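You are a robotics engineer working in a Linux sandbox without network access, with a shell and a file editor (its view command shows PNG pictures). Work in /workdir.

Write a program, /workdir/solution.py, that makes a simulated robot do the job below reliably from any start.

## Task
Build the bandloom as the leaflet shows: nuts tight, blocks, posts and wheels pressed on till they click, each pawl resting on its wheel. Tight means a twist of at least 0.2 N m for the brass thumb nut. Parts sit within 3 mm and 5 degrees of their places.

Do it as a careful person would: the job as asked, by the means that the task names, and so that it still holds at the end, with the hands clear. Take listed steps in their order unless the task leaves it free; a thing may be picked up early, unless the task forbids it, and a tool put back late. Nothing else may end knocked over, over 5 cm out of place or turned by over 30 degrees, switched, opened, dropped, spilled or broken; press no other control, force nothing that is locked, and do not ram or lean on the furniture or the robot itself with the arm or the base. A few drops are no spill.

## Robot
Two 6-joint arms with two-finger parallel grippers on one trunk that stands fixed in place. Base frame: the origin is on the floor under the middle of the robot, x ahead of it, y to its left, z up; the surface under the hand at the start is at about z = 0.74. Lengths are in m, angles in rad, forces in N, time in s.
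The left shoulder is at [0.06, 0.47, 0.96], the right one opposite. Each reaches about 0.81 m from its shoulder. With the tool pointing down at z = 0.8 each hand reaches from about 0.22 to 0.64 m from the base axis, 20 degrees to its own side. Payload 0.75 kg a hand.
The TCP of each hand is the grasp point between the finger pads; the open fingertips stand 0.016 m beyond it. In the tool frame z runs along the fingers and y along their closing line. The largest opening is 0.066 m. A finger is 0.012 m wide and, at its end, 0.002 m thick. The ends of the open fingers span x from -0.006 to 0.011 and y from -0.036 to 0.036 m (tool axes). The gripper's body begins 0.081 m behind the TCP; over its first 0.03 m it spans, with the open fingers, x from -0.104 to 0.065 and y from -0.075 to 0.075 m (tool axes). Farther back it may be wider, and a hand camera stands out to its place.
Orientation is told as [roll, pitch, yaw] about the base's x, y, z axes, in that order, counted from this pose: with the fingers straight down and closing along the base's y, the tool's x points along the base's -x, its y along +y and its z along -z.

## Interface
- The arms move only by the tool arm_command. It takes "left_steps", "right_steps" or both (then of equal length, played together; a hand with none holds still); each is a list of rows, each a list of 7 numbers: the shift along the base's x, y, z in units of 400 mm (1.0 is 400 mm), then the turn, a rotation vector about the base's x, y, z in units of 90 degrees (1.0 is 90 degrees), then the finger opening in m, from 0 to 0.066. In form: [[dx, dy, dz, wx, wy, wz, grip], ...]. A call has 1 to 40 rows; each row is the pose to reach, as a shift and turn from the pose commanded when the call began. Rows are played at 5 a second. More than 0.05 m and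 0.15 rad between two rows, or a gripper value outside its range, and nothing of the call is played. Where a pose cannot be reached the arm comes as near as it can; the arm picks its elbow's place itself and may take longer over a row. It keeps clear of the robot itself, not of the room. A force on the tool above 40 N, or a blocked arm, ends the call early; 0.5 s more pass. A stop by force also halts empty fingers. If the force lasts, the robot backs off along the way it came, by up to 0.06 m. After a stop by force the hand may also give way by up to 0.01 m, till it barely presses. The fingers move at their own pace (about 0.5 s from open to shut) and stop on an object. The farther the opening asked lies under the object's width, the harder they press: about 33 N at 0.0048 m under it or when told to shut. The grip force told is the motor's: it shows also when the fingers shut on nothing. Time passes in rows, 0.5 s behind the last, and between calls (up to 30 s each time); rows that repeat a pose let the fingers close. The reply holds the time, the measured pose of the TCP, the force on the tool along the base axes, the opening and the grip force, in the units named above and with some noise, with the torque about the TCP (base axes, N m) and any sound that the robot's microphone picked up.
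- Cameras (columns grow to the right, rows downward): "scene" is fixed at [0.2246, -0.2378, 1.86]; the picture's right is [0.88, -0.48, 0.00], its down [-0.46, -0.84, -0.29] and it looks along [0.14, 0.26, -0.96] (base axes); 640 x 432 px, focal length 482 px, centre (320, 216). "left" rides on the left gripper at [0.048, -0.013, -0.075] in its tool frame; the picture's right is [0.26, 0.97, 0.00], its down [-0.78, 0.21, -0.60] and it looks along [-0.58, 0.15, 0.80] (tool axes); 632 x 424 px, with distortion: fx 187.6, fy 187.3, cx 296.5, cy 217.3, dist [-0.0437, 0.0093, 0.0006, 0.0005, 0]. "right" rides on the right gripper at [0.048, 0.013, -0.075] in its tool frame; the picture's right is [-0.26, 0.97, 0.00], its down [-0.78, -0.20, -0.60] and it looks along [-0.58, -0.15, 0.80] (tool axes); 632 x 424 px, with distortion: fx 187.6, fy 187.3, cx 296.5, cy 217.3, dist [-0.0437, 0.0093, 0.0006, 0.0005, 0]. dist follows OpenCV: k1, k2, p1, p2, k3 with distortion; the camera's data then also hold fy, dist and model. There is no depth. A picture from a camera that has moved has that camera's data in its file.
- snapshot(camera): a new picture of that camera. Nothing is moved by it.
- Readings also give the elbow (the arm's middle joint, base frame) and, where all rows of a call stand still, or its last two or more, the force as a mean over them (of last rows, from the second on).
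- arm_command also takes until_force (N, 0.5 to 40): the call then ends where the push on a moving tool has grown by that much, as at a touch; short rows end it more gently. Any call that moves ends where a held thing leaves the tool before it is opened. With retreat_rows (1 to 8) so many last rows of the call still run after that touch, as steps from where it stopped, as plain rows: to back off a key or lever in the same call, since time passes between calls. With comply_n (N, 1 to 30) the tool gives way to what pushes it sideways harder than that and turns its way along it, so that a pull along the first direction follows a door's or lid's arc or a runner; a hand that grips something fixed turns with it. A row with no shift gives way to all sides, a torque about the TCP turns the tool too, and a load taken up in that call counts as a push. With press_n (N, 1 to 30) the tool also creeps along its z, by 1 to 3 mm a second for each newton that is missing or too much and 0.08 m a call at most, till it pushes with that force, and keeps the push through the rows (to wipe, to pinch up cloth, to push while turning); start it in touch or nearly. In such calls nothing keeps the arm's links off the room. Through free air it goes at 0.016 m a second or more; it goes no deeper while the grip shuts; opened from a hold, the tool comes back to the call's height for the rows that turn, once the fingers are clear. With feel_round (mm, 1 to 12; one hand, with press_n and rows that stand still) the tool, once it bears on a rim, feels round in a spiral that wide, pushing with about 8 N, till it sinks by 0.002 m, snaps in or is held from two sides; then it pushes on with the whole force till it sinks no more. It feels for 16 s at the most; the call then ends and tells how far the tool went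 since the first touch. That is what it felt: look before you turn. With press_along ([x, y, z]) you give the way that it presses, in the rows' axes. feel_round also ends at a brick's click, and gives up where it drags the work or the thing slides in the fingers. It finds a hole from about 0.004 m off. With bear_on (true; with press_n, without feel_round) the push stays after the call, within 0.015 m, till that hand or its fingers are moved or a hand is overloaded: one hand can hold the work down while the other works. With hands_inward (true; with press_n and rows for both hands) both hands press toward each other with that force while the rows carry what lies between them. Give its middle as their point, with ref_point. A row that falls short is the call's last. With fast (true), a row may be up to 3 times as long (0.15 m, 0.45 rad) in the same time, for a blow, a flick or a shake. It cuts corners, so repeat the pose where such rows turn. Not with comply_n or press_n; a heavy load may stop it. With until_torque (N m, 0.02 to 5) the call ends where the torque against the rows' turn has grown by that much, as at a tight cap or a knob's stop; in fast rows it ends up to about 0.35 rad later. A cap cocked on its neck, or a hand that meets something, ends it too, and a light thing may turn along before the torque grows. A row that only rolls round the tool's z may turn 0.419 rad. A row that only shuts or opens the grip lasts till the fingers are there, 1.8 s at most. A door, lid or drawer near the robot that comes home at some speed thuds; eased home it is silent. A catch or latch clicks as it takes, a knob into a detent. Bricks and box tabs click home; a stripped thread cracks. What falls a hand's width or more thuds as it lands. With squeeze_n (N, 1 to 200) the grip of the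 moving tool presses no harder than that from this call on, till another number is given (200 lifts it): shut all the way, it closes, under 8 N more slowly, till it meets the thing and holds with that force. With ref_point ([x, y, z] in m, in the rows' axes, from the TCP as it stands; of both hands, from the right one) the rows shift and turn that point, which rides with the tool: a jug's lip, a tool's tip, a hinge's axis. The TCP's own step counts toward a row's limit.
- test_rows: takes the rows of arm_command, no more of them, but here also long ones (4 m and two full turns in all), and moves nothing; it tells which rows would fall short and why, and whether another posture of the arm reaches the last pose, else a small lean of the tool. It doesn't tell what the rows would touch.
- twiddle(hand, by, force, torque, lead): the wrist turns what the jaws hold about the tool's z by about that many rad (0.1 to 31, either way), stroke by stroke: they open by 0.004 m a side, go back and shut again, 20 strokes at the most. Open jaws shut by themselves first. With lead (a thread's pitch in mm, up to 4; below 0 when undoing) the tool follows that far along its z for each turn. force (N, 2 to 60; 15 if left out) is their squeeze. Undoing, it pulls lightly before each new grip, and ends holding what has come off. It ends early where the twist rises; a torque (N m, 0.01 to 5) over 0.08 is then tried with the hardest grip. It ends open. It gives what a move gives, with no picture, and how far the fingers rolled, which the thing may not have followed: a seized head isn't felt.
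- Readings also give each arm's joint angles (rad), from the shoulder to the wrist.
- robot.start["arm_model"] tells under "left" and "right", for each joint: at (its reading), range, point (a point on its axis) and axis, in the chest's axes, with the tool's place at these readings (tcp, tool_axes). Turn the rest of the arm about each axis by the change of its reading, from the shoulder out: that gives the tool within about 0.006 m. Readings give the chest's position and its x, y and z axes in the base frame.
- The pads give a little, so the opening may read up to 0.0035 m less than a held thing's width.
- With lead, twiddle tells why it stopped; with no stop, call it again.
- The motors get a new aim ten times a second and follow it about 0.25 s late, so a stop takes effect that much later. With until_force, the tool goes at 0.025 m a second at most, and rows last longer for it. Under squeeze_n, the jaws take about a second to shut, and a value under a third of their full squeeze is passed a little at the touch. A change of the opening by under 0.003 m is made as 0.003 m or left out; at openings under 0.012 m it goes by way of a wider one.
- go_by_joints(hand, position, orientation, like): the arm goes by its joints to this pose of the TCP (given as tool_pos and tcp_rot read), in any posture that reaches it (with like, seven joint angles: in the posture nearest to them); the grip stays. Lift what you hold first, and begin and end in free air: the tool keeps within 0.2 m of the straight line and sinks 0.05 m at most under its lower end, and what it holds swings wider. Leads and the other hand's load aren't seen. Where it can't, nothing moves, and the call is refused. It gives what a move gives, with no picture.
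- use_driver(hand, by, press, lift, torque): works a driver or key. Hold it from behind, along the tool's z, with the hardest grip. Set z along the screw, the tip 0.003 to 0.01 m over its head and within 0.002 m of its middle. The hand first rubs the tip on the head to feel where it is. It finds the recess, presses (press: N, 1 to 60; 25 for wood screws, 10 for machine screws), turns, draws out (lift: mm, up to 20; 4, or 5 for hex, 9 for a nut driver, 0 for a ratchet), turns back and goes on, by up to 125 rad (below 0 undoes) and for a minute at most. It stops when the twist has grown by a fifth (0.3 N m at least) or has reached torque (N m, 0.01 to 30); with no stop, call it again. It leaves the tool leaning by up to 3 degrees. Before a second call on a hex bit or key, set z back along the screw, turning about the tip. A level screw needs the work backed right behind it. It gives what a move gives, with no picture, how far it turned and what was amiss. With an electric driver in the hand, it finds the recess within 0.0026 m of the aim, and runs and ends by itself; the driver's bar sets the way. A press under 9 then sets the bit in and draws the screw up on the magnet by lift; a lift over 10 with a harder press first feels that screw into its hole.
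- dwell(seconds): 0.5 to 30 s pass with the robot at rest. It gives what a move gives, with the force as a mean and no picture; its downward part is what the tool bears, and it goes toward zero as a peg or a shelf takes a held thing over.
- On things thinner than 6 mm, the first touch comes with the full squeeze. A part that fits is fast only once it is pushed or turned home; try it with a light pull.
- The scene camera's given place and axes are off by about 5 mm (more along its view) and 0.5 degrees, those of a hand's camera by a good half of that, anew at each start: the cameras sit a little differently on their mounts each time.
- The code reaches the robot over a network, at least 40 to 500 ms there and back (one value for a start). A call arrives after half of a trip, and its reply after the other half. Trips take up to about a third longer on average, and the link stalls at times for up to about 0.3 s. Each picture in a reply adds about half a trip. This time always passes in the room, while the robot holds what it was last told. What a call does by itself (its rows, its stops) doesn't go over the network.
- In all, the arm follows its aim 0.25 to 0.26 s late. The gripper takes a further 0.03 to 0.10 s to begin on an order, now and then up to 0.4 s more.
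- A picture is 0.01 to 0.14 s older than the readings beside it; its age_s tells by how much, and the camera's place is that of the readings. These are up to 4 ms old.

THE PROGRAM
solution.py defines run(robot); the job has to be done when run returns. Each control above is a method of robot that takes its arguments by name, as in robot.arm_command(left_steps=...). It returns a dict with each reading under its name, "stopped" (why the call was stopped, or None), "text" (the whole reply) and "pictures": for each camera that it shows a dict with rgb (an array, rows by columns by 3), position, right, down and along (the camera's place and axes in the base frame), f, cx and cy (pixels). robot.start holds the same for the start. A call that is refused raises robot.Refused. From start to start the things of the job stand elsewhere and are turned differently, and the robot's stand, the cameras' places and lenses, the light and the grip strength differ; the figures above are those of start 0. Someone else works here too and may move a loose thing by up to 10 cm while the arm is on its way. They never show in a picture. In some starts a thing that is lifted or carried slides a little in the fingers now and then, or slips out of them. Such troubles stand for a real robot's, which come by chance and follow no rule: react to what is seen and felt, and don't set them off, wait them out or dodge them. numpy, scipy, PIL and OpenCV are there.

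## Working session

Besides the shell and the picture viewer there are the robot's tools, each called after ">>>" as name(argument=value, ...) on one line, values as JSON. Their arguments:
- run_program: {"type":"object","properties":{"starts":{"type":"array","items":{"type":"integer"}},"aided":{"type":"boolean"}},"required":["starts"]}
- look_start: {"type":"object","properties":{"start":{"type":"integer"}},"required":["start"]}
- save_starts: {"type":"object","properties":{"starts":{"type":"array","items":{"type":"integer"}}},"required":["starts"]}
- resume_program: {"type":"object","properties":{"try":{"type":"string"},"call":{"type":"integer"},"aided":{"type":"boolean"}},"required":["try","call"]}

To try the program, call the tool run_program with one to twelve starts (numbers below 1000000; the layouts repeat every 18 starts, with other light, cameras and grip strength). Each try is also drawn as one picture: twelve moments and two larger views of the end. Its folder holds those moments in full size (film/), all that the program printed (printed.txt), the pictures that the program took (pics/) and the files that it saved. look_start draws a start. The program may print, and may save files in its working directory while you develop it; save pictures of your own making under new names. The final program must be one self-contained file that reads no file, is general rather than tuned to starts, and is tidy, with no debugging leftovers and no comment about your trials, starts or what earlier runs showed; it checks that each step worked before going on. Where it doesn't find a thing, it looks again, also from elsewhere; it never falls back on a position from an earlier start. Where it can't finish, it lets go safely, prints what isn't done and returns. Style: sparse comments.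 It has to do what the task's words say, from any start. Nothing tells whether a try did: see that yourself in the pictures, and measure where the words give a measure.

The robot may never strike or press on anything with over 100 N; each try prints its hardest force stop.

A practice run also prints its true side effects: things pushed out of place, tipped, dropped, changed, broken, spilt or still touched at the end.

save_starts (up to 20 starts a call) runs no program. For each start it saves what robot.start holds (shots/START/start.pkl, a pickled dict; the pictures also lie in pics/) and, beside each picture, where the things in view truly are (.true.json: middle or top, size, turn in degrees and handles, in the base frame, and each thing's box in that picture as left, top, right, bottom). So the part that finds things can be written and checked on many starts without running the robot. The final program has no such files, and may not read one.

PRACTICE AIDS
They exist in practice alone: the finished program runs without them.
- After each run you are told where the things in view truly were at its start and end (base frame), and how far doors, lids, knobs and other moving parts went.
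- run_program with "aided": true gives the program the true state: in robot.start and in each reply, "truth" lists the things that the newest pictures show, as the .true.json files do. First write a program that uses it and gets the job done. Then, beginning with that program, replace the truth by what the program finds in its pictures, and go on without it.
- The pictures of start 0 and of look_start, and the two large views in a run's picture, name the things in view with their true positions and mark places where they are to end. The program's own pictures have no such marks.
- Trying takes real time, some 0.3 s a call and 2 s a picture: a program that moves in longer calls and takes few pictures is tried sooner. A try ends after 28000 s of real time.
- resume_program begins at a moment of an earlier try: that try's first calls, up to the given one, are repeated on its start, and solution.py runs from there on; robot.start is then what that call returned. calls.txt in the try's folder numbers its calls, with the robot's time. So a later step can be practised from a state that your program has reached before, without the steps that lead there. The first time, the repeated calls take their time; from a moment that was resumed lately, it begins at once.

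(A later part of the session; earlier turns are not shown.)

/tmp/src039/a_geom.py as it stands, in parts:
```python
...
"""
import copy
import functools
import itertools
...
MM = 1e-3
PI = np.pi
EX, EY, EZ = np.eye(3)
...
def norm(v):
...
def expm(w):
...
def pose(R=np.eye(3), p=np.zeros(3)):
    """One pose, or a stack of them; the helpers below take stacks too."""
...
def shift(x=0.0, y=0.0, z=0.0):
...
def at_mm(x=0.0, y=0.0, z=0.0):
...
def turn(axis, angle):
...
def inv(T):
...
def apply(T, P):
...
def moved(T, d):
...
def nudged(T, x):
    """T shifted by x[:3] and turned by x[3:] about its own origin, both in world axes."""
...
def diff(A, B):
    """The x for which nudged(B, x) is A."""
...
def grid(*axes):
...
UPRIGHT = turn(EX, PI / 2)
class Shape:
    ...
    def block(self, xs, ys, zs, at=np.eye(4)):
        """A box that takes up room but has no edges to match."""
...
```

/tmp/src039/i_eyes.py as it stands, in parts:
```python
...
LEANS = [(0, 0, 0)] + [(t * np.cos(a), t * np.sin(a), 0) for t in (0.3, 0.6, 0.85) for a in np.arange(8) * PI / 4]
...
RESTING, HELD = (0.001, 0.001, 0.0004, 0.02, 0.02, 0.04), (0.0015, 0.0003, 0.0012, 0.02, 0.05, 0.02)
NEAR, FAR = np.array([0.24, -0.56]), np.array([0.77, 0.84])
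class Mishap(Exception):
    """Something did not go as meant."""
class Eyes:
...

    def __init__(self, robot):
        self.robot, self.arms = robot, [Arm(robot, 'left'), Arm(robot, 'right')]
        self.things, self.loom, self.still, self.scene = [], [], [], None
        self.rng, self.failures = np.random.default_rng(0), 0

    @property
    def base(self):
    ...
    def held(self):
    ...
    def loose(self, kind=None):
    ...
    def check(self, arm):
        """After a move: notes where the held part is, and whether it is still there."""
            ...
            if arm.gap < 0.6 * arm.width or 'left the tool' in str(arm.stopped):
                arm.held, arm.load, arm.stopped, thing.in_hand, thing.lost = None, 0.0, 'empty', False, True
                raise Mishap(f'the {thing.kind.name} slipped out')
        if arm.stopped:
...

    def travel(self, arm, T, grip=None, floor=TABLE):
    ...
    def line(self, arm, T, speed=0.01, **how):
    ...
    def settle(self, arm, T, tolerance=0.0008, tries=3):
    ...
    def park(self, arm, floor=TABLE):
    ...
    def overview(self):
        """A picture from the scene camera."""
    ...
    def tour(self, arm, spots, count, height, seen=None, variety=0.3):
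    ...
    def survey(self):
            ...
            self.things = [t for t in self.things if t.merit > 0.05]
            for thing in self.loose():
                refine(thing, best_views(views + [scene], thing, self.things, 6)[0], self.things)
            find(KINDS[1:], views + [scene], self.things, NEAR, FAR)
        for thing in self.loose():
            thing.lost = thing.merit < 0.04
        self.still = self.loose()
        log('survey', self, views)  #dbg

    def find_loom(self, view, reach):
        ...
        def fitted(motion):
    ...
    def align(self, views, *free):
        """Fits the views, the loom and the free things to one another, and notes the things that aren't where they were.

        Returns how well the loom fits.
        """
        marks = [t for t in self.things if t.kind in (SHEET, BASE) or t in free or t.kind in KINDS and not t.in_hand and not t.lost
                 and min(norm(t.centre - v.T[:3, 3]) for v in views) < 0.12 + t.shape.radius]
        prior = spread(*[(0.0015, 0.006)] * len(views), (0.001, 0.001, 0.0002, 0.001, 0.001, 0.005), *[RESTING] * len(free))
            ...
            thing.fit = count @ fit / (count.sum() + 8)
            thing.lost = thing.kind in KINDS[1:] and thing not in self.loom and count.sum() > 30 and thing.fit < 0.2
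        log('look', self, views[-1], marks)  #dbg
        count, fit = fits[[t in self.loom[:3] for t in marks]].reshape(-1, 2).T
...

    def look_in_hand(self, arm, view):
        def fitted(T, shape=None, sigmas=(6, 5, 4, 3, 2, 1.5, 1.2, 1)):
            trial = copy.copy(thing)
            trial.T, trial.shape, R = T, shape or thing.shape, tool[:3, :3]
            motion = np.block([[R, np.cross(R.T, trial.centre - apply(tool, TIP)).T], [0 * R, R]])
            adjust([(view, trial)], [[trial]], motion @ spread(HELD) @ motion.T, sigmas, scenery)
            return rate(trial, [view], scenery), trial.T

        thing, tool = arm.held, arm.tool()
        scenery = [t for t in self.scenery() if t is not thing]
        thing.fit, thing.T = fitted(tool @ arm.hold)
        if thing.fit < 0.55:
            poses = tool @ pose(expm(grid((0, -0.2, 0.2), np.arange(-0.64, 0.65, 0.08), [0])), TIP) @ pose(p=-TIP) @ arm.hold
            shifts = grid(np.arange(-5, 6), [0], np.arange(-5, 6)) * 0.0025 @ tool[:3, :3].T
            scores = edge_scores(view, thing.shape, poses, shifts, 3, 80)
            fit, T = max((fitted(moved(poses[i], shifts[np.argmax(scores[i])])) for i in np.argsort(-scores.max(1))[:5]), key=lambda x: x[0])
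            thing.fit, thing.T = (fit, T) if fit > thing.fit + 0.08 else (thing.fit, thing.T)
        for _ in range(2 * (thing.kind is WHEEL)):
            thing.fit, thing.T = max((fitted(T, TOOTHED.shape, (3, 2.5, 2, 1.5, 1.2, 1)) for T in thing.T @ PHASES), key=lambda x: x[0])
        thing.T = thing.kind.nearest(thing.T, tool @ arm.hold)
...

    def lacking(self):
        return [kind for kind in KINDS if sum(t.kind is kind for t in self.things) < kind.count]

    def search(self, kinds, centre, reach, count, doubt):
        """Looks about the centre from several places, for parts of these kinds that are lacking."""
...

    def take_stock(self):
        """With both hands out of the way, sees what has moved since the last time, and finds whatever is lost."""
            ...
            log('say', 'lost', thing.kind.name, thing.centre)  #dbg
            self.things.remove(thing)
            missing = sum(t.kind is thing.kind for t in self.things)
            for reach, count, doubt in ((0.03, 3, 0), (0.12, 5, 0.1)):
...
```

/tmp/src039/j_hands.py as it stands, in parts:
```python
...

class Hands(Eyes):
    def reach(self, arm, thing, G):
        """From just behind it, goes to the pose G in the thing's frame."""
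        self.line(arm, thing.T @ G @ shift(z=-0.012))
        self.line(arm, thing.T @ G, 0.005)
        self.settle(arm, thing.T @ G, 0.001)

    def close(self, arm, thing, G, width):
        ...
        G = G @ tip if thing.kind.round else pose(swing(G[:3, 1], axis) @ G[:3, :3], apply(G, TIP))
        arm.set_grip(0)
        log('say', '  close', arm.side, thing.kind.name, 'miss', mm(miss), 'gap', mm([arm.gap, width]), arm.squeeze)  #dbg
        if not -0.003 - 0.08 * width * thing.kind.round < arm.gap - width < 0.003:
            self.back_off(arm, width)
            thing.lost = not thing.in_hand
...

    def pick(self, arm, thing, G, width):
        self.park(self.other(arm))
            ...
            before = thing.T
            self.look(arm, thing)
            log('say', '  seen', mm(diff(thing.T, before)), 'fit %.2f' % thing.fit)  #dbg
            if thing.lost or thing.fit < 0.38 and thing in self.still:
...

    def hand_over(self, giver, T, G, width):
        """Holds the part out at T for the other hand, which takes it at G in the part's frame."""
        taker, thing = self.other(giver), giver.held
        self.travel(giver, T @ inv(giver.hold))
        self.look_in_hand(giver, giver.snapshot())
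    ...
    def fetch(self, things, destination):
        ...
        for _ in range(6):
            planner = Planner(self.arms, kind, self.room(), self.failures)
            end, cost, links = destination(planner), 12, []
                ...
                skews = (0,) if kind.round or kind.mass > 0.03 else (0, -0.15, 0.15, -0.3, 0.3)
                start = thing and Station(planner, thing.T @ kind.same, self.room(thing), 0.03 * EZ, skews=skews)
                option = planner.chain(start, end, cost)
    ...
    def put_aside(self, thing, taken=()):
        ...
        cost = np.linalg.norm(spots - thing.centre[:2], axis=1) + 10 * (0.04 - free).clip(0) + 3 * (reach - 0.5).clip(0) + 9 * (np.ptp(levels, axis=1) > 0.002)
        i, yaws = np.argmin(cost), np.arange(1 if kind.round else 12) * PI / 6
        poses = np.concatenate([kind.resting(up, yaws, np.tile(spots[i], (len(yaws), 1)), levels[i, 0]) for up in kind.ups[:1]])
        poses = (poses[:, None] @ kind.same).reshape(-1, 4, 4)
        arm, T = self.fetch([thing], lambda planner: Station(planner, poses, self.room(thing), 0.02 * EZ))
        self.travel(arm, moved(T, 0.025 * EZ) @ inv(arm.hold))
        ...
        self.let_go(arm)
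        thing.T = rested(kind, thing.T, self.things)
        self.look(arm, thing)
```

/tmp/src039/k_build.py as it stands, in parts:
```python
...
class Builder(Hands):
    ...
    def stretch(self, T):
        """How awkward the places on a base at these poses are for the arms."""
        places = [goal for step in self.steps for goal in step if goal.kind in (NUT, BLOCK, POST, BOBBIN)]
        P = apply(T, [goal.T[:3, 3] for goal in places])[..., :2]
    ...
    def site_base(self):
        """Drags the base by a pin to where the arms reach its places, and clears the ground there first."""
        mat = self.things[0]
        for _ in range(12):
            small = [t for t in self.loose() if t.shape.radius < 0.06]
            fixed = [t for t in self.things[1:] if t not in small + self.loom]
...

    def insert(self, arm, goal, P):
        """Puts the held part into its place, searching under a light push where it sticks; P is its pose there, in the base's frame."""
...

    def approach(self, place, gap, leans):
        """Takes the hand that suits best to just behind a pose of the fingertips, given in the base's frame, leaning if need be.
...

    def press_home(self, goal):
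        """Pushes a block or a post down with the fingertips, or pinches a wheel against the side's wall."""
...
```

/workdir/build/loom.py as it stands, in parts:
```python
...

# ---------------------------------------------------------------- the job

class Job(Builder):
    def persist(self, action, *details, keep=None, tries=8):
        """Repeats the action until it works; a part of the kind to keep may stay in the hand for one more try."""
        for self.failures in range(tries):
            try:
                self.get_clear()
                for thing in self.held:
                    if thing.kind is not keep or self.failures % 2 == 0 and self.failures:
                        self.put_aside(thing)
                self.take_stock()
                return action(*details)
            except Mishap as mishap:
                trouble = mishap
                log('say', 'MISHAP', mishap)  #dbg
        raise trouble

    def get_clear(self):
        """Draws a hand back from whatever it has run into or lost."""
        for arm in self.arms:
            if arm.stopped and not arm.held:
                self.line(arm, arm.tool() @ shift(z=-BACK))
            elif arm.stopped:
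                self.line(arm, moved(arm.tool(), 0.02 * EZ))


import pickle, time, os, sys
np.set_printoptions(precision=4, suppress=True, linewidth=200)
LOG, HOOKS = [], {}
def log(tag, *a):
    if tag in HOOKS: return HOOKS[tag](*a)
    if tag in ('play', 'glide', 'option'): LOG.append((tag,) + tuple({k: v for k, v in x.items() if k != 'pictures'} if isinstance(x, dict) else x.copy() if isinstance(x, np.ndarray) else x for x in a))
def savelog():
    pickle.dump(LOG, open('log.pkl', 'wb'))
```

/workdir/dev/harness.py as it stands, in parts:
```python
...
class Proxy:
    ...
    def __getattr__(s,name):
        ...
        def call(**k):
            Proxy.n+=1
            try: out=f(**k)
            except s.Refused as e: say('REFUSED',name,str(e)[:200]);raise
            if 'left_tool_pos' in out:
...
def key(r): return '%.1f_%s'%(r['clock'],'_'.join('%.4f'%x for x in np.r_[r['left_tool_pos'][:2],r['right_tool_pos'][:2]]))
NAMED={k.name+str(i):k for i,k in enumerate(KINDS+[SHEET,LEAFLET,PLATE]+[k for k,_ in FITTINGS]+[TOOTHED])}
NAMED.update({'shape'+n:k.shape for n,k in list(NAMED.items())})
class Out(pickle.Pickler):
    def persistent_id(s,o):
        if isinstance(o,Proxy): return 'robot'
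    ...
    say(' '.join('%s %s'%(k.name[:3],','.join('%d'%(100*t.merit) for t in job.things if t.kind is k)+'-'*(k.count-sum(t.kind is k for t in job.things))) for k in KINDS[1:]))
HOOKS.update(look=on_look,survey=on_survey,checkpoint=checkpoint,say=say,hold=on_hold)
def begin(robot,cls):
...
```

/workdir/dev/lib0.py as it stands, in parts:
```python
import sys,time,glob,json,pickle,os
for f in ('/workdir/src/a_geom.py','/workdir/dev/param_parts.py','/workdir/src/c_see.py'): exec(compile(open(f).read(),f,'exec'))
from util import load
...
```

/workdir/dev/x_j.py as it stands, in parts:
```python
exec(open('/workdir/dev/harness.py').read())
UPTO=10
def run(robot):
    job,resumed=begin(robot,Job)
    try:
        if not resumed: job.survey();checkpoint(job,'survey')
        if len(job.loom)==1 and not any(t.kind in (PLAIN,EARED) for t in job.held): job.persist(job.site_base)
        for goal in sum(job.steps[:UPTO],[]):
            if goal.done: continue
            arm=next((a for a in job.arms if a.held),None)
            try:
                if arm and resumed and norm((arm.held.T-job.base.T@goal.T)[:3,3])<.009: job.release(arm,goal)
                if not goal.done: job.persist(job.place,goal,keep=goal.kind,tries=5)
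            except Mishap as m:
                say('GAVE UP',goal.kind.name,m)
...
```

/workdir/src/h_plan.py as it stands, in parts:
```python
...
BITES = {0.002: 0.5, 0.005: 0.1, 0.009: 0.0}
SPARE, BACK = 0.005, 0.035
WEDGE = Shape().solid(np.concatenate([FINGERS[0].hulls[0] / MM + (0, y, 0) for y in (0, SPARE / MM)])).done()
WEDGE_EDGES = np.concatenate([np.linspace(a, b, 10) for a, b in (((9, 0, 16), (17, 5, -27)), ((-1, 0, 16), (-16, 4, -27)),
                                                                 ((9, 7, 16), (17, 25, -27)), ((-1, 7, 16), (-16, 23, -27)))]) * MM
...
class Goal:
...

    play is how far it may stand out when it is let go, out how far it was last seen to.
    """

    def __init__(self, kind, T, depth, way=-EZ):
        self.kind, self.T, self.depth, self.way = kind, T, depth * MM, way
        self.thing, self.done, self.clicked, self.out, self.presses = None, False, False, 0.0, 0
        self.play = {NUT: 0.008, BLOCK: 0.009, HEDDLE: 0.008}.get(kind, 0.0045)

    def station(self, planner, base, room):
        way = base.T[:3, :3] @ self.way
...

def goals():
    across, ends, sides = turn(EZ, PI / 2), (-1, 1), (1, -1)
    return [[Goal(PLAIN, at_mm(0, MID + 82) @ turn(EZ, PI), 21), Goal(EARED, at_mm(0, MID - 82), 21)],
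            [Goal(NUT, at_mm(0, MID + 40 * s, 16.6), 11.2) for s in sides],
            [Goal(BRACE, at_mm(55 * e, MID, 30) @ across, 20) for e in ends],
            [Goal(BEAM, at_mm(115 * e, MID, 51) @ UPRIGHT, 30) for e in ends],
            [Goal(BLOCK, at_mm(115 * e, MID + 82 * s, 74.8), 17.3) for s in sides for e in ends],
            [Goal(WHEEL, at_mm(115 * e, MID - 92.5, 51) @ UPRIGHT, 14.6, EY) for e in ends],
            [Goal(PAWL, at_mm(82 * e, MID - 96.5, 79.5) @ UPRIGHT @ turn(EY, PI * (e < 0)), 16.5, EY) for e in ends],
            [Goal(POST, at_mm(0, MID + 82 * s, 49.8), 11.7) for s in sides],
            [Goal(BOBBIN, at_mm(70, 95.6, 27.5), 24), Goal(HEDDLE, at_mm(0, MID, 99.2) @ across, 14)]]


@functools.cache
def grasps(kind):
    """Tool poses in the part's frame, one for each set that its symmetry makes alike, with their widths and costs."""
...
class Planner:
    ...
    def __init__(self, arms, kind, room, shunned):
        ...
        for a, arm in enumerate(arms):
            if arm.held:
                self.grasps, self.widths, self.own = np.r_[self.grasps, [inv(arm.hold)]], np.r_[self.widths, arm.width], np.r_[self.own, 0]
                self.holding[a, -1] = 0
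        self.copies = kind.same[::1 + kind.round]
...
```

```bash
cd /workdir && python - <<'E'
import sys;sys.path.insert(0,'dev')
from ed import *
f='src/i_eyes.py'
edit(f,'''        self.robot, self.arms = robot, [Arm(robot, 'left'), Arm(robot, 'right')]
        self.things, self.loom, self.still, self.scene = [], [], [], None
        self.rng, self.failures = np.random.default_rng(0), 0
''','''        self.robot, self.heard = robot, []
        self.arms = [Arm(robot, side, self.heard) for side in ('left', 'right')]
        self.things, self.loom, self.still, self.duds, self.scene = [], [], [], [], None
        self.rng, self.failures, self.trying, self.shunned = np.random.default_rng(0), 0, None, []
''',
'''                arm.held, arm.load, arm.stopped, thing.in_hand, thing.lost = None, 0.0, 'empty', False, True
''','''                thing.T = rested(thing.kind, thing.T, self.things)
                arm.held, arm.load, arm.stopped, thing.in_hand, thing.lost = None, 0.0, 'empty', False, True
''',
'''        for thing in self.loose():
            thing.lost = thing.merit < 0.04
        self.still = self.loose()
''','''        for thing in self.loose():
            thing.lost = thing.merit < 0.04
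        if self.lacking():
            self.search(self.lacking())
        self.still = self.loose()
''',
'''        """Fits the views, the loom and the free things to one another, and notes the things that aren't where they were.

        Returns how well the loom fits.
        """
''','''        """Fits the views, the loom and the free things to one another. Returns how well the loom fits."""
''',
'''t in free or t.kind in KINDS and not t.in_hand and not t.lost
''','''t in free or t.kind in KINDS and not t.in_hand and not t.lost
''',
'''            thing.lost = thing.kind in KINDS[1:] and thing not in self.loom and count.sum() > 30 and thing.fit < 0.2
''','',
'''        if arm.held:
            self.look_in_hand(arm, view)
''','''        for thing in free:
            sharpen(thing, [view], self.scenery(), spread(RESTING))
        if arm.held:
            self.look_in_hand(arm, view)
''')
span(f,"    def look_in_hand(self, arm, view):","    def lacking(self):",'''    def look_in_hand(self, arm, view):
        thing, tool, scenery, sigmas = arm.held, arm.tool(), self.scenery(), (6, 5, 4, 3, 2, 1.5, 1.2, 1)
        R, T = tool[:3, :3], tool @ arm.hold
        motion = np.block([[R, np.cross(R.T, apply(T, thing.kind.centre) - apply(tool, TIP)).T], [0 * R, R]])
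        prior = motion @ spread(HELD) @ motion.T
        found = fitted(thing, T, [view], scenery, prior, sigmas)
        if found.fit < 0.55:
            poses = tool @ pose(expm(grid((0, -0.2, 0.2), np.arange(-0.64, 0.65, 0.08), [0])), TIP) @ pose(p=-TIP) @ arm.hold
            shifts = grid(np.arange(-5, 6), [0], np.arange(-5, 6)) * 0.0025 @ R.T
            scores = edge_scores(view, thing.shape, poses, shifts, 3, 80)
            slid = fittest(fitted(thing, moved(poses[i], shifts[np.argmax(scores[i])]), [view], scenery, prior, sigmas)
                           for i in np.argsort(-scores.max(1))[:5])
            found = slid if slid.fit > found.fit + 0.08 else found
        thing.T, thing.fit = thing.kind.nearest(found.T, T), found.fit
        sharpen(thing, [view], scenery, prior)
        log('hold', self, view, diff(inv(tool) @ thing.T, arm.hold), thing.fit)  #dbg
        arm.hold = inv(tool) @ thing.T

''')
span(f,"    def search(self, kinds, centre, reach, count, doubt):","    def take_stock(self):",'''    def gather(self, lo, hi, count, height):
        """About so many pictures of the ground between two corners, each arm taking those on its side."""
        spots, views = grid(*[np.linspace(a, b, int((b - a) / 0.04) + 2) for a, b in zip(lo, hi)], [MAT + 0.02]), []
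        for arm in self.arms:
            side = (spots[:, 1] - 0.03) * arm.sign
            own = spots[(side > -0.08) if hi[1] - lo[1] > 0.15 else np.full(len(side), side.mean() > 0)]
            views += self.tour(arm, own, int(np.ceil(count * len(own) / len(spots))), height) if len(own) else []
        for view in views:
            self.align([view])
        return views

    def search(self, kinds):
        """Looks over the whole table for the lacking parts of these kinds."""
        find(kinds, self.gather(NEAR, FAR, 12, MAT + 0.1) + [self.overview()], self.things, NEAR - 0.05, FAR + 0.05, 0.3, self.duds)
        log('say', 'search', [(t.kind.name, t.centre, round(t.merit, 2)) for t in self.things[-2:] if t.kind in kinds])  #dbg

    def refind(self, thing):
        """Seeks a lost thing where it was, then farther round; till then it stays an obstacle."""
        kind, views, others = thing.kind, [], [t for t in self.things if t is not thing]
        turns = grid(*[(0,)] * 3, *[np.array([0, -1, 1]) * min(0.25, 0.01 / kind.shape.radius)] * 3)
        for reach, count, doubt in ((0.02, 3, 0), (0.11, 5, 0.1)):
            lo, hi = (np.clip(thing.centre[:2] + sign * (reach + kind.shape.radius / 2), NEAR, FAR) for sign in (-1, 1))
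            views += self.gather(lo, hi, count, MAT + (0.1 if kind.shape.radius > 0.03 else 0.07))
            found = seek(kind, nudged(thing.T, turns), box_of(0.008, 0.004, (-0.008, -0.004, 0, 0.004)), views, others)
            if found and found.fit > 0.5 and strain(found, others) < 0.003:
                others.append(found)
            else:
                find([kind], views + [self.overview()], others, lo - 0.05, hi + 0.05, doubt, self.duds)
            log('say', 'refind', kind.name, reach, '%.2f' % (found.fit if found else 0), [(t.centre, round(t.merit, 2)) for t in others[len(self.things) - 1:]])  #dbg
            if len(others) >= len(self.things):
                self.things = others
                return
        self.things = others
        self.search([kind])

''')
span(f,"            self.things.remove(thing)\n","        self.still = self.loose()\n\n" if False else None,'''            self.refind(thing)
        self.still = self.loose()
''')

f='src/j_hands.py'
edit(f,'''        arm.set_grip(0)
        log('say', '  close', arm.side, thing.kind.name, 'miss', mm(miss), 'gap', mm([arm.gap, width]), arm.squeeze)  #dbg
        if not -0.003 - 0.08 * width * thing.kind.round < arm.gap - width < 0.003:
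''','''        if norm(miss[:3]) < 0.006:
            arm.set_grip(0)
        log('say', '  close', arm.side, thing.kind.name, 'miss', mm(miss), 'gap', mm([arm.gap, width]), arm.squeeze)  #dbg
        if not -0.003 - 0.08 * width * thing.kind.round < arm.gap - width < 0.003:
''')
span(f,"    def pick(self, arm, thing, G, width):","    def hand_over(",'''    def way_out(self, thing):
        """The shift that lifts the thing, or draws it out of a place on the loom."""
        for goal in self.goals:
            off = apply(inv(self.base.T), thing.T[:3, 3]) - goal.T[:3, 3]
            if goal.kind is thing.kind and norm(np.cross(off, goal.way)) < 0.006 and abs(off @ goal.way) < goal.depth:
                return -self.base.T[:3, :3] @ goal.way * (goal.depth + 0.01 + 0.022 * (goal.kind is BOBBIN))
        return 0.03 * EZ

    def pick(self, arm, thing, G, width):
        self.park(self.other(arm))
        room, gap, out = self.room(arm=arm), width + 2 * SPARE, self.way_out(thing)
        far = [T for T in thing.T @ G @ pose(p=np.outer((0.085, 0.07, 0.055), -EZ))
               if slack(arm.joints(T)) > 0.03 and room.clearance(hand_solids(T, gap)) > 0.005]
        self.travel(arm, far[0] if far else thing.T @ G @ shift(z=-BACK), gap)
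        for near in range(2):
            if near:
                self.line(arm, thing.T @ G @ shift(z=-BACK), 0.02)
            before = thing.T
            self.look(arm, thing)
            log('say', '  seen', mm(diff(thing.T, before)), 'fit %.2f' % thing.fit)  #dbg
            if thing.fit < max(0.38 - 0.05 * self.failures, 0.25):
                thing.T, thing.lost = before, True
                self.duds.append(thing.centre)
                raise Mishap(f'the {thing.kind.name} is not where it was')
        self.trying = G
        self.reach(arm, thing, G)
        self.close(arm, thing, G, width)
        self.line(arm, moved(arm.tool(), out), 0.006)
        self.look(arm)

''')
edit(f,'''        taker, thing = self.other(giver), giver.held
''','''        taker, thing, self.trying = self.other(giver), giver.held, G
''',
"Planner(self.arms, kind, self.room(), self.failures)","Planner(self.arms, kind, self.room(), self.shunned)",
"self.room(thing), 0.03 * EZ, skews=skews)","self.room(thing), self.way_out(thing), skews=skews)",
'''class Hands(Eyes):
''','''class Hands(Eyes):
    def __init__(self, robot):
        super().__init__(robot)
        self.goals = goals()

''',
'''        i, yaws = np.argmin(cost), np.arange(1 if kind.round else 12) * PI / 6
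        poses = np.concatenate([kind.resting(up, yaws, np.tile(spots[i], (len(yaws), 1)), levels[i, 0]) for up in kind.ups[:1]])
        poses = (poses[:, None] @ kind.same).reshape(-1, 4, 4)
''','''        i, up = np.argmin(cost + 0.3 * (levels[:, 0] < MAT - 0.002)), kind.ups[0] if self.failures < 4 else thing.T[2, :3]
        yaws = np.arange(1 if kind.round and abs(up[2]) > 0.99 else 12) * PI / 6
        poses = (kind.resting(up, yaws, np.tile(spots[i], (len(yaws), 1)), levels[i, 0])[:, None] @ kind.same).reshape(-1, 4, 4)
''',
'''        self.look(arm, thing)
''' if False else '''        thing.T = rested(kind, thing.T, self.things)
        self.look(arm, thing)
''','''        thing.T = rested(kind, thing.T, self.things)
        self.look(arm, thing)
        thing.lost = thing.fit < 0.4
''')
f='src/h_plan.py'
span(f,"def goals():","@functools.cache\ndef grasps",'''def goals():
    """The parts' places, in the leaflet's order."""
    across, ends, sides = turn(EZ, PI / 2), (-1, 1), (1, -1)
    return [Goal(PLAIN, at_mm(0, MID + 82) @ turn(EZ, PI), 21), Goal(EARED, at_mm(0, MID - 82), 21),
            *[Goal(NUT, at_mm(0, MID + 40 * s, 16.6), 11.2) for s in sides],
            *[Goal(BRACE, at_mm(55 * e, MID, 30) @ across, 20) for e in ends],
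            *[Goal(BEAM, at_mm(115 * e, MID, 51) @ UPRIGHT, 30) for e in ends],
            *[Goal(BLOCK, at_mm(115 * e, MID + 82 * s, 74.8), 17.3) for s in sides for e in ends],
            *[Goal(WHEEL, at_mm(115 * e, MID - 92.5, 51) @ UPRIGHT, 14.6, EY) for e in ends],
            *[Goal(PAWL, at_mm(82 * e, MID - 96.5, 79.5) @ UPRIGHT @ turn(EY, PI * (e < 0)), 16.5, EY) for e in ends],
            *[Goal(POST, at_mm(0, MID + 82 * s, 49.8), 11.7) for s in sides],
            Goal(BOBBIN, at_mm(70, 95.6, 27.5), 24), Goal(HEDDLE, at_mm(0, MID, 99.2) @ across, 14)]


''')
edit(f,'''    play is how far it may stand out when it is let go, out how far it was last seen to.
''','''    play is how far it may stand out when it is let go; out and spin tell how it was last seen to stand.
''',
"self.thing, self.done, self.clicked, self.out, self.presses = None, False, False, 0.0, 0",
"self.thing, self.done, self.clicked, self.presses, self.out, self.spin = None, False, False, 0, 0.0, 0.0",
'''    def station(self, planner, base, room):''','''    def admits(self, T):
        """Whether a part at this pose in the base's frame is in its place, or as far in as it gets before it is driven home."""
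        off = diff(self.kind.nearest(T, self.T), self.T).reshape(2, 3)
        (aside, tilt), (self.out, self.spin) = np.linalg.norm(np.cross(off, self.way), axis=1), -off @ self.way
        log('say', '  placed', mm(off), self.kind.name)  #dbg
        return (aside < 0.003 and tilt * self.kind.shape.radius < 0.005 and abs(self.spin) < 0.25
                and -0.003 < self.out < (0.009 if self.kind in (NUT, PAWL, *PRESSED) else 0.003))

    def station(self, planner, base, room):''',
"SPARE, BACK = 0.005, 0.035\n","SPARE, BACK = 0.005, 0.035\nPRESSED = BLOCK, POST, WHEEL\n")

f='src/k_build.py'
edit(f,'''    def __init__(self, robot):
        super().__init__(robot)
        self.steps, self.drags = goals(), 0

''','''    drags = 0

''',
"places = [goal for step in self.steps for goal in step if goal.kind in","places = [goal for goal in self.goals if goal.kind in",
'''        mat = self.things[0]
        for _ in range(12):
''','''        self.take_stock()
        mat = self.things[0]
        for _ in range(12):
''')
span(f,"    def insert(self, arm, goal, P):","    def approach(",'''    def insert(self, arm, goal, place):
        """Puts the held part to its place, given in the base's frame, searching under a light push where it sticks."""
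        def tool(out, aside=0.0, spin=0.0):
            motion = np.concatenate(np.broadcast_arrays(aside - np.multiply.outer(out, way), np.multiply.outer(spin, way)), -1)
            return nudged(self.base.T @ aim, motion) @ inv(arm.hold)

        def off():
            return diff(inv(self.base.T) @ arm.held.T, aim)

        def left():
            return -off()[:3] @ goal.way

        def go(out, free):
            self.line(arm, tool(out), 0.002)
            arm.steer(self.base.T[:3, :3] @ (off()[:3] * free))
            log('say', '  tap', mm(off()), arm.force)  #dbg

        def spiral(out):
            s, start = np.linspace(0, 1, 38), self.rng.uniform(0, 2 * PI)
            angles, size = 16 * s + start, np.minimum(6 * s, 1.2 - 1.2 * s)
            aside = np.outer(np.cos(angles), self.base.T[:3, 0]) + np.outer(np.sin(angles), np.cross(way, self.base.T[:3, 0]))
            spin = min(0.06, 0.004 / goal.kind.shape.radius) * np.sin(27 * s + start) * (upright and goal.kind not in (NUT, BOBBIN))
            arm.sweep(arm.joints(tool(out - stride * (0.35 + 0.45 * s), 0.7 * stride * size[:, None] * aside, size * spin)), np.zeros(3))
            self.check(arm)

        way, upright = self.base.T[:3, :3] @ goal.way, goal.way[2] < 0
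        aim, out, stride = place, goal.depth, 0.008 if upright else 0.005
        self.park(self.other(arm))
        self.travel(arm, tool(goal.depth + 0.014))
        self.look(arm)
        for attempt in range(12):
            if attempt % 3 == 0:
                aim = moved(place, self.rng.normal(0, 0.0012 * (attempt > 3), 3) * (1 - abs(goal.way)))
                self.line(arm, tool(out + 0.004), 0.005)
                self.look(arm)
                self.settle(arm, tool(out + 0.002), 0.0006, 4)
                log('say', '  hover', mm(off()))  #dbg
            else:
                spiral(out)
                self.look(arm)
                log('say', '  spiral', mm(off()), arm.force)  #dbg
            while left() > 0.2 * stride:
                out = left()
                go(max(out - stride, -stride / 2), 1 - abs(goal.way))
                if left() > out - 0.4 * stride:
                    break
            if left() < goal.play:
                self.look(arm)
                log('say', '  in', mm(off()))  #dbg
            out = left()
            if out < goal.play:
                break
        else:
            self.line(arm, tool(goal.depth + 0.014))
            raise Mishap(f'the {goal.kind.name} does not go in')
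        aim = place
        for _ in range(4):
            if goal.kind in (BLOCK, POST, HEDDLE) and abs(off()[1]) > 0.0011:
                go(left() + 0.002, EY)

    def put_in(self, goal):
        """Brings a part to the goal and lets it go there. Returns the arm that did it."""
        if not self.held and not self.loose(goal.kind):
            self.search([goal.kind])
        if not self.held and not self.loose(goal.kind):
            raise Mishap(f'no {goal.kind.name} is to be found')
        arm, T = self.fetch(self.held or self.loose(goal.kind), lambda planner: goal.station(planner, self.base, self.room()))
        self.insert(arm, goal, inv(self.base.T) @ T)
        log('checkpoint', self, 'inserted ' + goal.kind.name)  #dbg
        return self.release(arm, goal)

    def release(self, arm, goal):
        if goal.kind in (BLOCK, POST):
            self.press(arm, goal, 24)
        goal.thing, arm.held.T = arm.held, self.base.T @ goal.T
        self.loom.append(goal.thing)
        self.let_go(arm)
        return arm

    def sight(self, goal, views):
        """Fits the goal's part to the views, near its place. Tells whether they show it there."""
        thing, way = goal.thing, self.base.T[:3, :3] @ goal.way
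        scenery, along = [t for t in self.scenery() if t is not thing], np.outer(way, way)
        prior = spread((0.001, 0.02)) + block_diag(0.003 ** 2 * along, 0.06 ** 2 * along)
        found = fittest(fitted(thing, moved(self.base.T @ goal.T, -out * way), views, scenery, prior) for out in (0, 0.004, 0.008, 0.012))
        sharpen(found, views, scenery, prior)
        thing.T, thing.fit = found.T, found.fit
        log('say', '  sight', len(views), '%.2f' % thing.fit)  #dbg
        return goal.admits(inv(self.base.T) @ thing.T) and thing.fit > (0.47 if len(views) < 2 else 0.4)

    def inspect(self, goal, arm=None):
        """Makes sure that the goal's part is in its place: by the hand that is there, else from several sides."""
        centre = apply(self.base.T @ goal.T, goal.kind.centre)
        if not (arm and self.sight(goal, [self.look(arm)]) or self.sight(goal, self.gather(centre[:2] - 0.03, centre[:2] + 0.03, 4, MAT + 0.11))):
            self.disown(goal)
            raise Mishap(f'the {goal.kind.name} is not in its place')

    def disown(self, goal):
        self.loom.remove(goal.thing)
        goal.thing.lost, goal.thing, goal.done, goal.clicked = True, None, False, False

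    def place(self, goal):
        self.take_stock()
        stray = [t for t in self.loose(goal.kind) if not goal.thing and not self.held and norm((t.T - self.base.T @ goal.T)[:3, 3]) < 0.01]
        if stray and goal.admits(inv(self.base.T) @ stray[0].T):
            goal.thing = stray[0]
            self.loom.append(goal.thing)
        else:
            self.inspect(goal, None if goal.thing else self.put_in(goal))
        if goal.kind is NUT:
            self.screw(goal)
        elif goal.kind is PAWL:
            self.bed(goal)
        elif not self.listen(goal) and goal.kind in PRESSED:
            self.press_home(goal)
        goal.done, goal.thing.T = True, self.base.T @ goal.T
        log('checkpoint', self, 'placed ' + goal.kind.name)  #dbg

    def listen(self, goal):
        """Whether the goal's part has clicked in; a pop casts doubt on its neighbours too."""
        for sound in self.heard:
            for other in self.goals if sound == 'pop' else ():
                if other.kind in PRESSED and norm((other.T - goal.T)[:3, 3]) < 0.06:
                    other.done = other.clicked = False
            goal.clicked = sound != 'pop'
        self.heard.clear()
        return goal.clicked

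    def press(self, arm, goal, limit):
        """Pushes down harder and harder until the part snaps in or gives way, and then only lightly."""
        q, start = arm.q, arm.tool()
        for force in range(6, 60, 4):
            if self.listen(goal) or arm.stopped or force > 6 and arm.force[2] > limit or (start - arm.tool())[2, 3] > 0.01:
                break
            arm.play([arm.pushing(q, -force * EZ)] * 3)
            log('say', '  press', force, mm(diff(inv(self.base.T) @ arm.tool(), inv(self.base.T) @ start)[:3]), arm.force)  #dbg
        arm.play(np.linspace(arm.aim, arm.pushing(arm.q, -4 * EZ), 4)[1:])

''')
span(f,"    def press_home(self, goal):",None,'''    def pinch(self, place, gap):
        """Pinches a part against the side's wall. Returns the arm that did it."""
        arm, G = self.approach(place, gap, np.outer((0, -0.3, 0.3), EY))
        self.reach(arm, self.base, G)
        arm.set_grip(0)
        log('say', '  pinch', mm(arm.gap), arm.squeeze, mm(diff(inv(self.base.T) @ arm.tool(), G)))  #dbg
        self.back_off(arm, gap - 2 * SPARE)
        return arm

    def press_home(self, goal):
        """Pushes a block or a post down with the fingertips, or pinches a wheel on."""
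        x, y, z = goal.T[:3, 3]
        if goal.kind is WHEEL:
            arm = self.pinch(pose(expm(-0.27 * np.sign(x) * EZ) @ DOWN, (x + 0.0165 * np.sign(x), y - 0.0065, z + 0.003)), WIDEST)
        else:
            place = pose(expm(PI / 2 * EZ * (goal.kind is POST)) @ DOWN, (x, y, z + goal.kind.shape.hi[2] + max(goal.out, 0.002) + 0.004))
            arm, G = self.approach(place, 0.015 if goal.kind is POST else 0.003, LEANS[:17])
            self.reach(arm, self.base, G)
            self.line(arm, moved(arm.tool(), -0.004 * EZ), 0.002)
            self.press(arm, goal, 33)
            self.line(arm, arm.tool() @ shift(z=-BACK))
        goal.presses += 1
        self.inspect(goal, arm)
        if not self.listen(goal) and (goal.out > 0.0012 or goal.presses < 2):
            if goal.presses % 3 == 0:
                self.disown(goal)
            raise Mishap(f'the {goal.kind.name} does not click')

    def bed(self, goal):
        """Pinches a pawl up to the wall if it stands off, and turns the wheel on until the pawl drops between two teeth."""
        x, y, z = goal.T[:3, 3]
        for attempt in range(5):
            if goal.out > 0.0018 and attempt % 3 == 0:
                arm = self.pinch(pose(DOWN, (x + 0.011 * np.sign(x), y + 0.006, z - 0.004)), 0.05)
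            elif goal.spin * np.sign(x) > 0.06:
                arm, G = self.approach(pose(expm(PI / 2 * EZ) @ DOWN, (x + 0.052 * np.sign(x), y - 0.002, z - 0.008)), 0.0, LEANS[:17])
                self.reach(arm, self.base, G)
                self.line(arm, moved(arm.tool(), -0.013 * EZ), 0.002)
                self.line(arm, arm.tool() @ shift(z=-BACK - 0.013))
            else:
                return
            self.inspect(goal, arm)

    def screw(self, goal):
        """Runs the nut down its stud, stroke by stroke, and near the end in short steps while watching the twist."""
        def joints(rolls, height=0.0):
            level = pose(DOWN, (self.base.T @ goal.T)[:3, 3] + (thread + height) * EZ)
            return arm.joints(level @ turn(EZ, rolls - arm.joints(level)[5]) @ pose(p=-TIP))

        nut, thread, idle, twist, misses = goal.thing, np.clip(goal.out, 0, 0.006), [0.1], 0.0, 0
        arm, _ = self.approach(pose(DOWN, goal.T[:3, 3] + 0.013 * EZ), 0.032, [(0, 0, 0)])
        for _ in range(14):
            arm.glide([joints(arm.q[5], 0.013)], grip=0.032)
            arm.roll(-2.8)
            nut.T = self.base.T @ goal.T @ shift(z=thread)
            self.look(arm)
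            arm.glide([joints(-2.8, 0.006), joints(-2.8)], 0.004)
            arm.settle(joints(-2.8), 0.001)
            arm.set_grip(0)
            gap, start, roll = arm.gap, apply(arm.tool(), TIP), -2.8
            misses += abs(gap - 0.025) > 0.003
            while abs(gap - 0.025) < 0.003 and roll < 2.75 and twist < TIGHT and arm.gap > 0.023 and norm(apply(arm.tool(), TIP) - start) < 0.006:
                step = min(0.08 if twist > 0.07 else 0.28 if thread < 0.003 else 5.6, 2.8 - roll)
                path, roll = joints(np.linspace(roll, roll + step, int(step / 0.14) + 2)), roll + step
                turned = arm.sweep(path, -6 * EZ, **{'until_torque': 0.2} if step > 1 else {})
                twist = arm.torque[2] - np.median(idle) if turned else max(twist, 0.1)
                idle += [arm.torque[2]] if turned and twist < 0.07 else []
                log('say', '  twist', '%.2f %.2f' % (arm.q[5], twist), mm(apply(inv(arm.tool()), nut.T[:3, 3])), mm(arm.gap)) if twist > 0.07 or step > 1 else 0  #dbg
                if not turned:
                    break
            thread = max(thread - (arm.q[5] + 2.8) / (2 * PI) * MM, 0.0)
            arm.glide([arm.q])
            arm.set_grip(0.032)
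            if twist >= TIGHT or misses > 1:
                break
        self.line(arm, arm.tool() @ shift(z=-BACK))
        self.inspect(goal, arm)
        if twist < TIGHT or goal.out > 0.003:
            raise Mishap('the nut does not come tight')
''')
open('src/l_run.py','w').write('''

# ---------------------------------------------------------------- the job

class Job(Builder):
    def persist(self, action, *details, keep=None, tries=8):
        """Repeats the action until it works; a part of the kind to keep may stay in the hand for one more try."""
        self.shunned = []
        for self.failures in range(tries):
            try:
                self.get_clear()
                for thing in self.held:
                    if thing.kind is not keep or self.failures % 3 == 2:
                        self.put_aside(thing)
                return action(*details)
            except Exception as error:
                trouble = error
                self.shunned += [] if self.trying is None else [self.trying]
                log('mishap', error)  #dbg
            finally:
                self.trying = None
        raise trouble

    def get_clear(self):
        """Draws a hand back from whatever it has run into or lost."""
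        for arm in self.arms:
            if arm.stopped and arm.stopped != 'out of reach':
                self.line(arm, moved(arm.tool(), 0.02 * EZ) if arm.held else arm.tool() @ shift(z=-BACK))
            if arm.stopped or arm.held:
                arm.set_grip(arm.grip)
                self.check(arm)

    def review(self):
        """Makes sure that the parts which only lie in their places are still there."""
        self.take_stock()
        views = self.gather(self.base.T[:2, 3] - 0.14, self.base.T[:2, 3] + 0.14, 6, MAT + 0.15)
        for goal in self.goals:
            log('review', self, goal, views)  #dbg
            if goal.kind in (PAWL, BOBBIN, HEDDLE) and goal.done:
                goal.done = self.sight(goal, views) and goal.out < 0.003 and abs(goal.spin) < 0.08

    def build(self):
        if not self.loom:
            self.persist(self.survey, tries=3)
        log('checkpoint', self, 'survey')  #dbg
        with contextlib.suppress(Mishap):
            if len(self.loom) == 1:
                self.persist(self.site_base, tries=4)
        for last in (False, False, True):
            while todo := [goal for goal in self.goals if not goal.done]:
                self.persist(self.place, todo[0], keep=todo[0].kind)
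            with contextlib.suppress(Mishap):
                last or self.persist(self.review, tries=2)
            if all(goal.done for goal in self.goals):
                return

    def withdraw(self):
        self.persist(lambda: [self.park(arm) for arm in self.arms], tries=6)


def run(robot):
    job = Job(robot)
    for stage in (job.build, job.withdraw):
        try:
            stage()
        except Exception as trouble:
            print('Gave up:', trouble)
    undone = [goal.kind.name for goal in job.goals if not goal.done]
    print('Not done: ' + ', '.join(undone) if undone else 'The bandloom is built.')
''')
edit('src/a_geom.py',"import copy\n","import contextlib\nimport copy\n")
# ---- harness
edit('dev/harness.py',"+[k for k,_ in FITTINGS]+[TOOTHED])}","+[k for k,_ in FITTINGS])}",
"NAMED.update({'shape'+n:k.shape for n,k in list(NAMED.items())})","NAMED.update({'shape'+n:k.shape for n,k in list(NAMED.items())})\nclass Halt(BaseException): pass\nLIMIT=2400",
"            Proxy.n+=1\n","            Proxy.n+=1\n            if Proxy.n>LIMIT: raise Halt('call limit')\n",
"HOOKS.update(look=","""def on_mishap(e):
    say('MISHAP',e) if isinstance(e,Mishap) else say('MISHAP BUG',traceback.format_exc()[-700:])
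    on_mishap.n=getattr(on_mishap,'n',0)+1
    if on_mishap.n>24: raise Halt('mishaps')
def on_review(job,goal,views):
    if goal is job.goals[0]: dump((job,views),'review.pkl')
    if goal.kind not in (PAWL,BOBBIN,HEDDLE): job.sight(goal,views);goal.thing.T=job.base.T@goal.T
HOOKS.update(mishap=on_mishap,review=on_review,look=")
span('dev/harness.py',"        job.__class__=cls\n","        return job,True","""        job.__class__=cls
        for a in job.arms: a.read(robot.start)
        job.heard.clear()
        for a in job.arms:
            if abs(a.aim-a.q-a.lead(a.q,0)).max()>.015 and not a.held: a.aim,a.adrift=a.q+a.lead(a.q,0),1.
        fresh=goals()
        for g,h in zip(fresh,job.goals): g.__dict__.update({k:v for k,v in h.__dict__.items() if k in ('thing','done','clicked','presses','out','spin')})
        job.goals=fresh
""")
open('dev/x_j.py','w').write('''exec(open('/workdir/dev/harness.py').read())
def run(robot):
    job,resumed=begin(robot,Job)
    try:
        for goal in [g for g in job.goals if not g.done][:1]:
            for arm in job.arms:
                if arm.held and norm((arm.held.T-job.base.T@goal.T)[:3,3])<.009: job.release(arm,goal)
        for stage in (job.build,job.withdraw):
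            try: stage()
            except Exception as e: say('GAVE UP',e)
    except Halt as e: say('GAVE UP halt',e)
    import resource;say('END cpu %.0f mem %d'%(time.process_time(),resource.getrusage(0).ru_maxrss/1000),'UNDONE',[g.kind.name for g in job.goals if not g.done]);savelog()
    print('undone',[g.kind.name for g in job.goals if not g.done])
''')
E
python build.py dev/x_j.py && python -m pyflakes build/loom.py 2>&1 | head; tail -22 src/i_eyes.py; cat dev/lib.py | head -40
```

```text
python3.13: No module named pyflakes
        log('say', 'search', [k.name for k in kinds], centre, reach, [(t.centre, round(t.merit, 2)) for t in self.things[-1:] if t.kind in kinds])  #dbg

    def take_stock(self):
        """With both hands out of the way, sees what has moved since the last time, and finds whatever is lost."""
        for arm in self.arms:
            self.park(arm)
        old, self.scene = self.scene, self.overview()
        self.find_loom(self.scene, 0.04)
        change = (tones(cv2.blur(self.scene.rgb, (2, 2))) - tones(cv2.blur(old.rgb, (2, 2)))) / np.float32([0.14, 0.1, 0.35])
        for thing in self.loose():
            P = apply(thing.T, thing.shape.skin(0.004))
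            P = P[self.scene.open_to(P, in_front(old, thing, self.things)) & old.open_to(P)]
            if len(P) and thing in self.still and np.mean(abs(sample(change, old.project(P))).max(1) > 1) > 0.45:
                thing.lost = True
        for thing in [t for t in self.loose() if t.lost and not self.held]:
            log('say', 'lost', thing.kind.name, thing.centre)  #dbg
            self.things.remove(thing)
            missing = sum(t.kind is thing.kind for t in self.things)
            for reach, count, doubt in ((0.03, 3, 0), (0.12, 5, 0.1)):
                if sum(t.kind is thing.kind for t in self.things) == missing:
                    self.search([thing.kind], thing.centre, reach + thing.shape.radius / 2, count, doubt)
        self.still = self.loose()
import sys,glob,json
sys.path.insert(0,'/workdir/build')
from loom import *
from util import load
from mont import mont
def overlay(view,things,k=2,crop=None,flip=True,scenery=None,gamma=1.0):
    im=view.rgb[...,::-1]
    if gamma!=1: im=(255*(im/255.)**gamma).astype(np.uint8)
    im=cv2.resize(np.ascontiguousarray(im),None,fx=k,fy=k,interpolation=cv2.INTER_CUBIC)
    for t in things:
        e=Edges(view,t.shape,t.T,in_front(view,t,things if scenery is None else scenery),not getattr(t,'in_hand',False))
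        if not len(e): continue
        P,uv,n,G=e.place(t.T)
        for (u,v),o in zip((uv+.5)*k-.5,e.outline): cv2.circle(im,(int(u*16),int(v*16)),10,(0,255,0) if o else (255,200,0),-1,cv2.LINE_AA,4)
    if crop is not None:
        x0,y0,x1,y1=[int(c*k) for c in crop];m=max(0,-x0,-y0,x1-im.shape[1],y1-im.shape[0])
        im=cv2.copyMakeBorder(im,m,m,m,m,0)[y0+m:y1+m,x0+m:x1+m]
    return np.ascontiguousarray(im[::-1,::-1]) if flip else np.ascontiguousarray(im)
def topdown(view,z,x0,x1,y0,y1,s=4000):
    xs=x1-(np.arange(int((x1-x0)*s))+.5)/s;ys=y1-(np.arange(int((y1-y0)*s))+.5)/s
    X,Y=np.meshgrid(xs,ys,indexing='ij');uv=view.project(np.stack([X,Y,np.full_like(X,z)],-1)).astype(np.float32)
    return cv2.remap(np.ascontiguousarray(view.rgb[...,::-1]),uv,None,cv2.INTER_CUBIC)
def label(im,s): cv2.putText(im,str(s),(3,14),0,.5,(0,255,255),1);return im
def truth(n): return json.load(open('/workdir/shots/%d/pics/000_scene.true.json'%(n%18)))['things']  File "<stdin>", line 525
    """)
    ^
SyntaxError: unterminated triple-quoted string literal (detected at line 539)
```

```bash
ls -t /tmp/bash_jobs.$UID/ | head -3; for d in $(ls -t /tmp/bash_jobs.$UID/ | head -2); do ls -la /tmp/bash_jobs.$UID/$d; done
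```

```text
fe8001a0a67c
total 20
drwx------ 2 agent agent 4096 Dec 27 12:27 .
drwx------ 3 agent agent 4096 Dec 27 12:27 ..
-rw-r--r-- 1 agent agent    5 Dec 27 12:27 pid
-rw-r--r-- 1 agent agent    0 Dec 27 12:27 stderr
-rw-r--r-- 1 agent agent   13 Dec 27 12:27 stdout
-rw-r--r-- 1 agent agent  312 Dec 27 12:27 waiter
```

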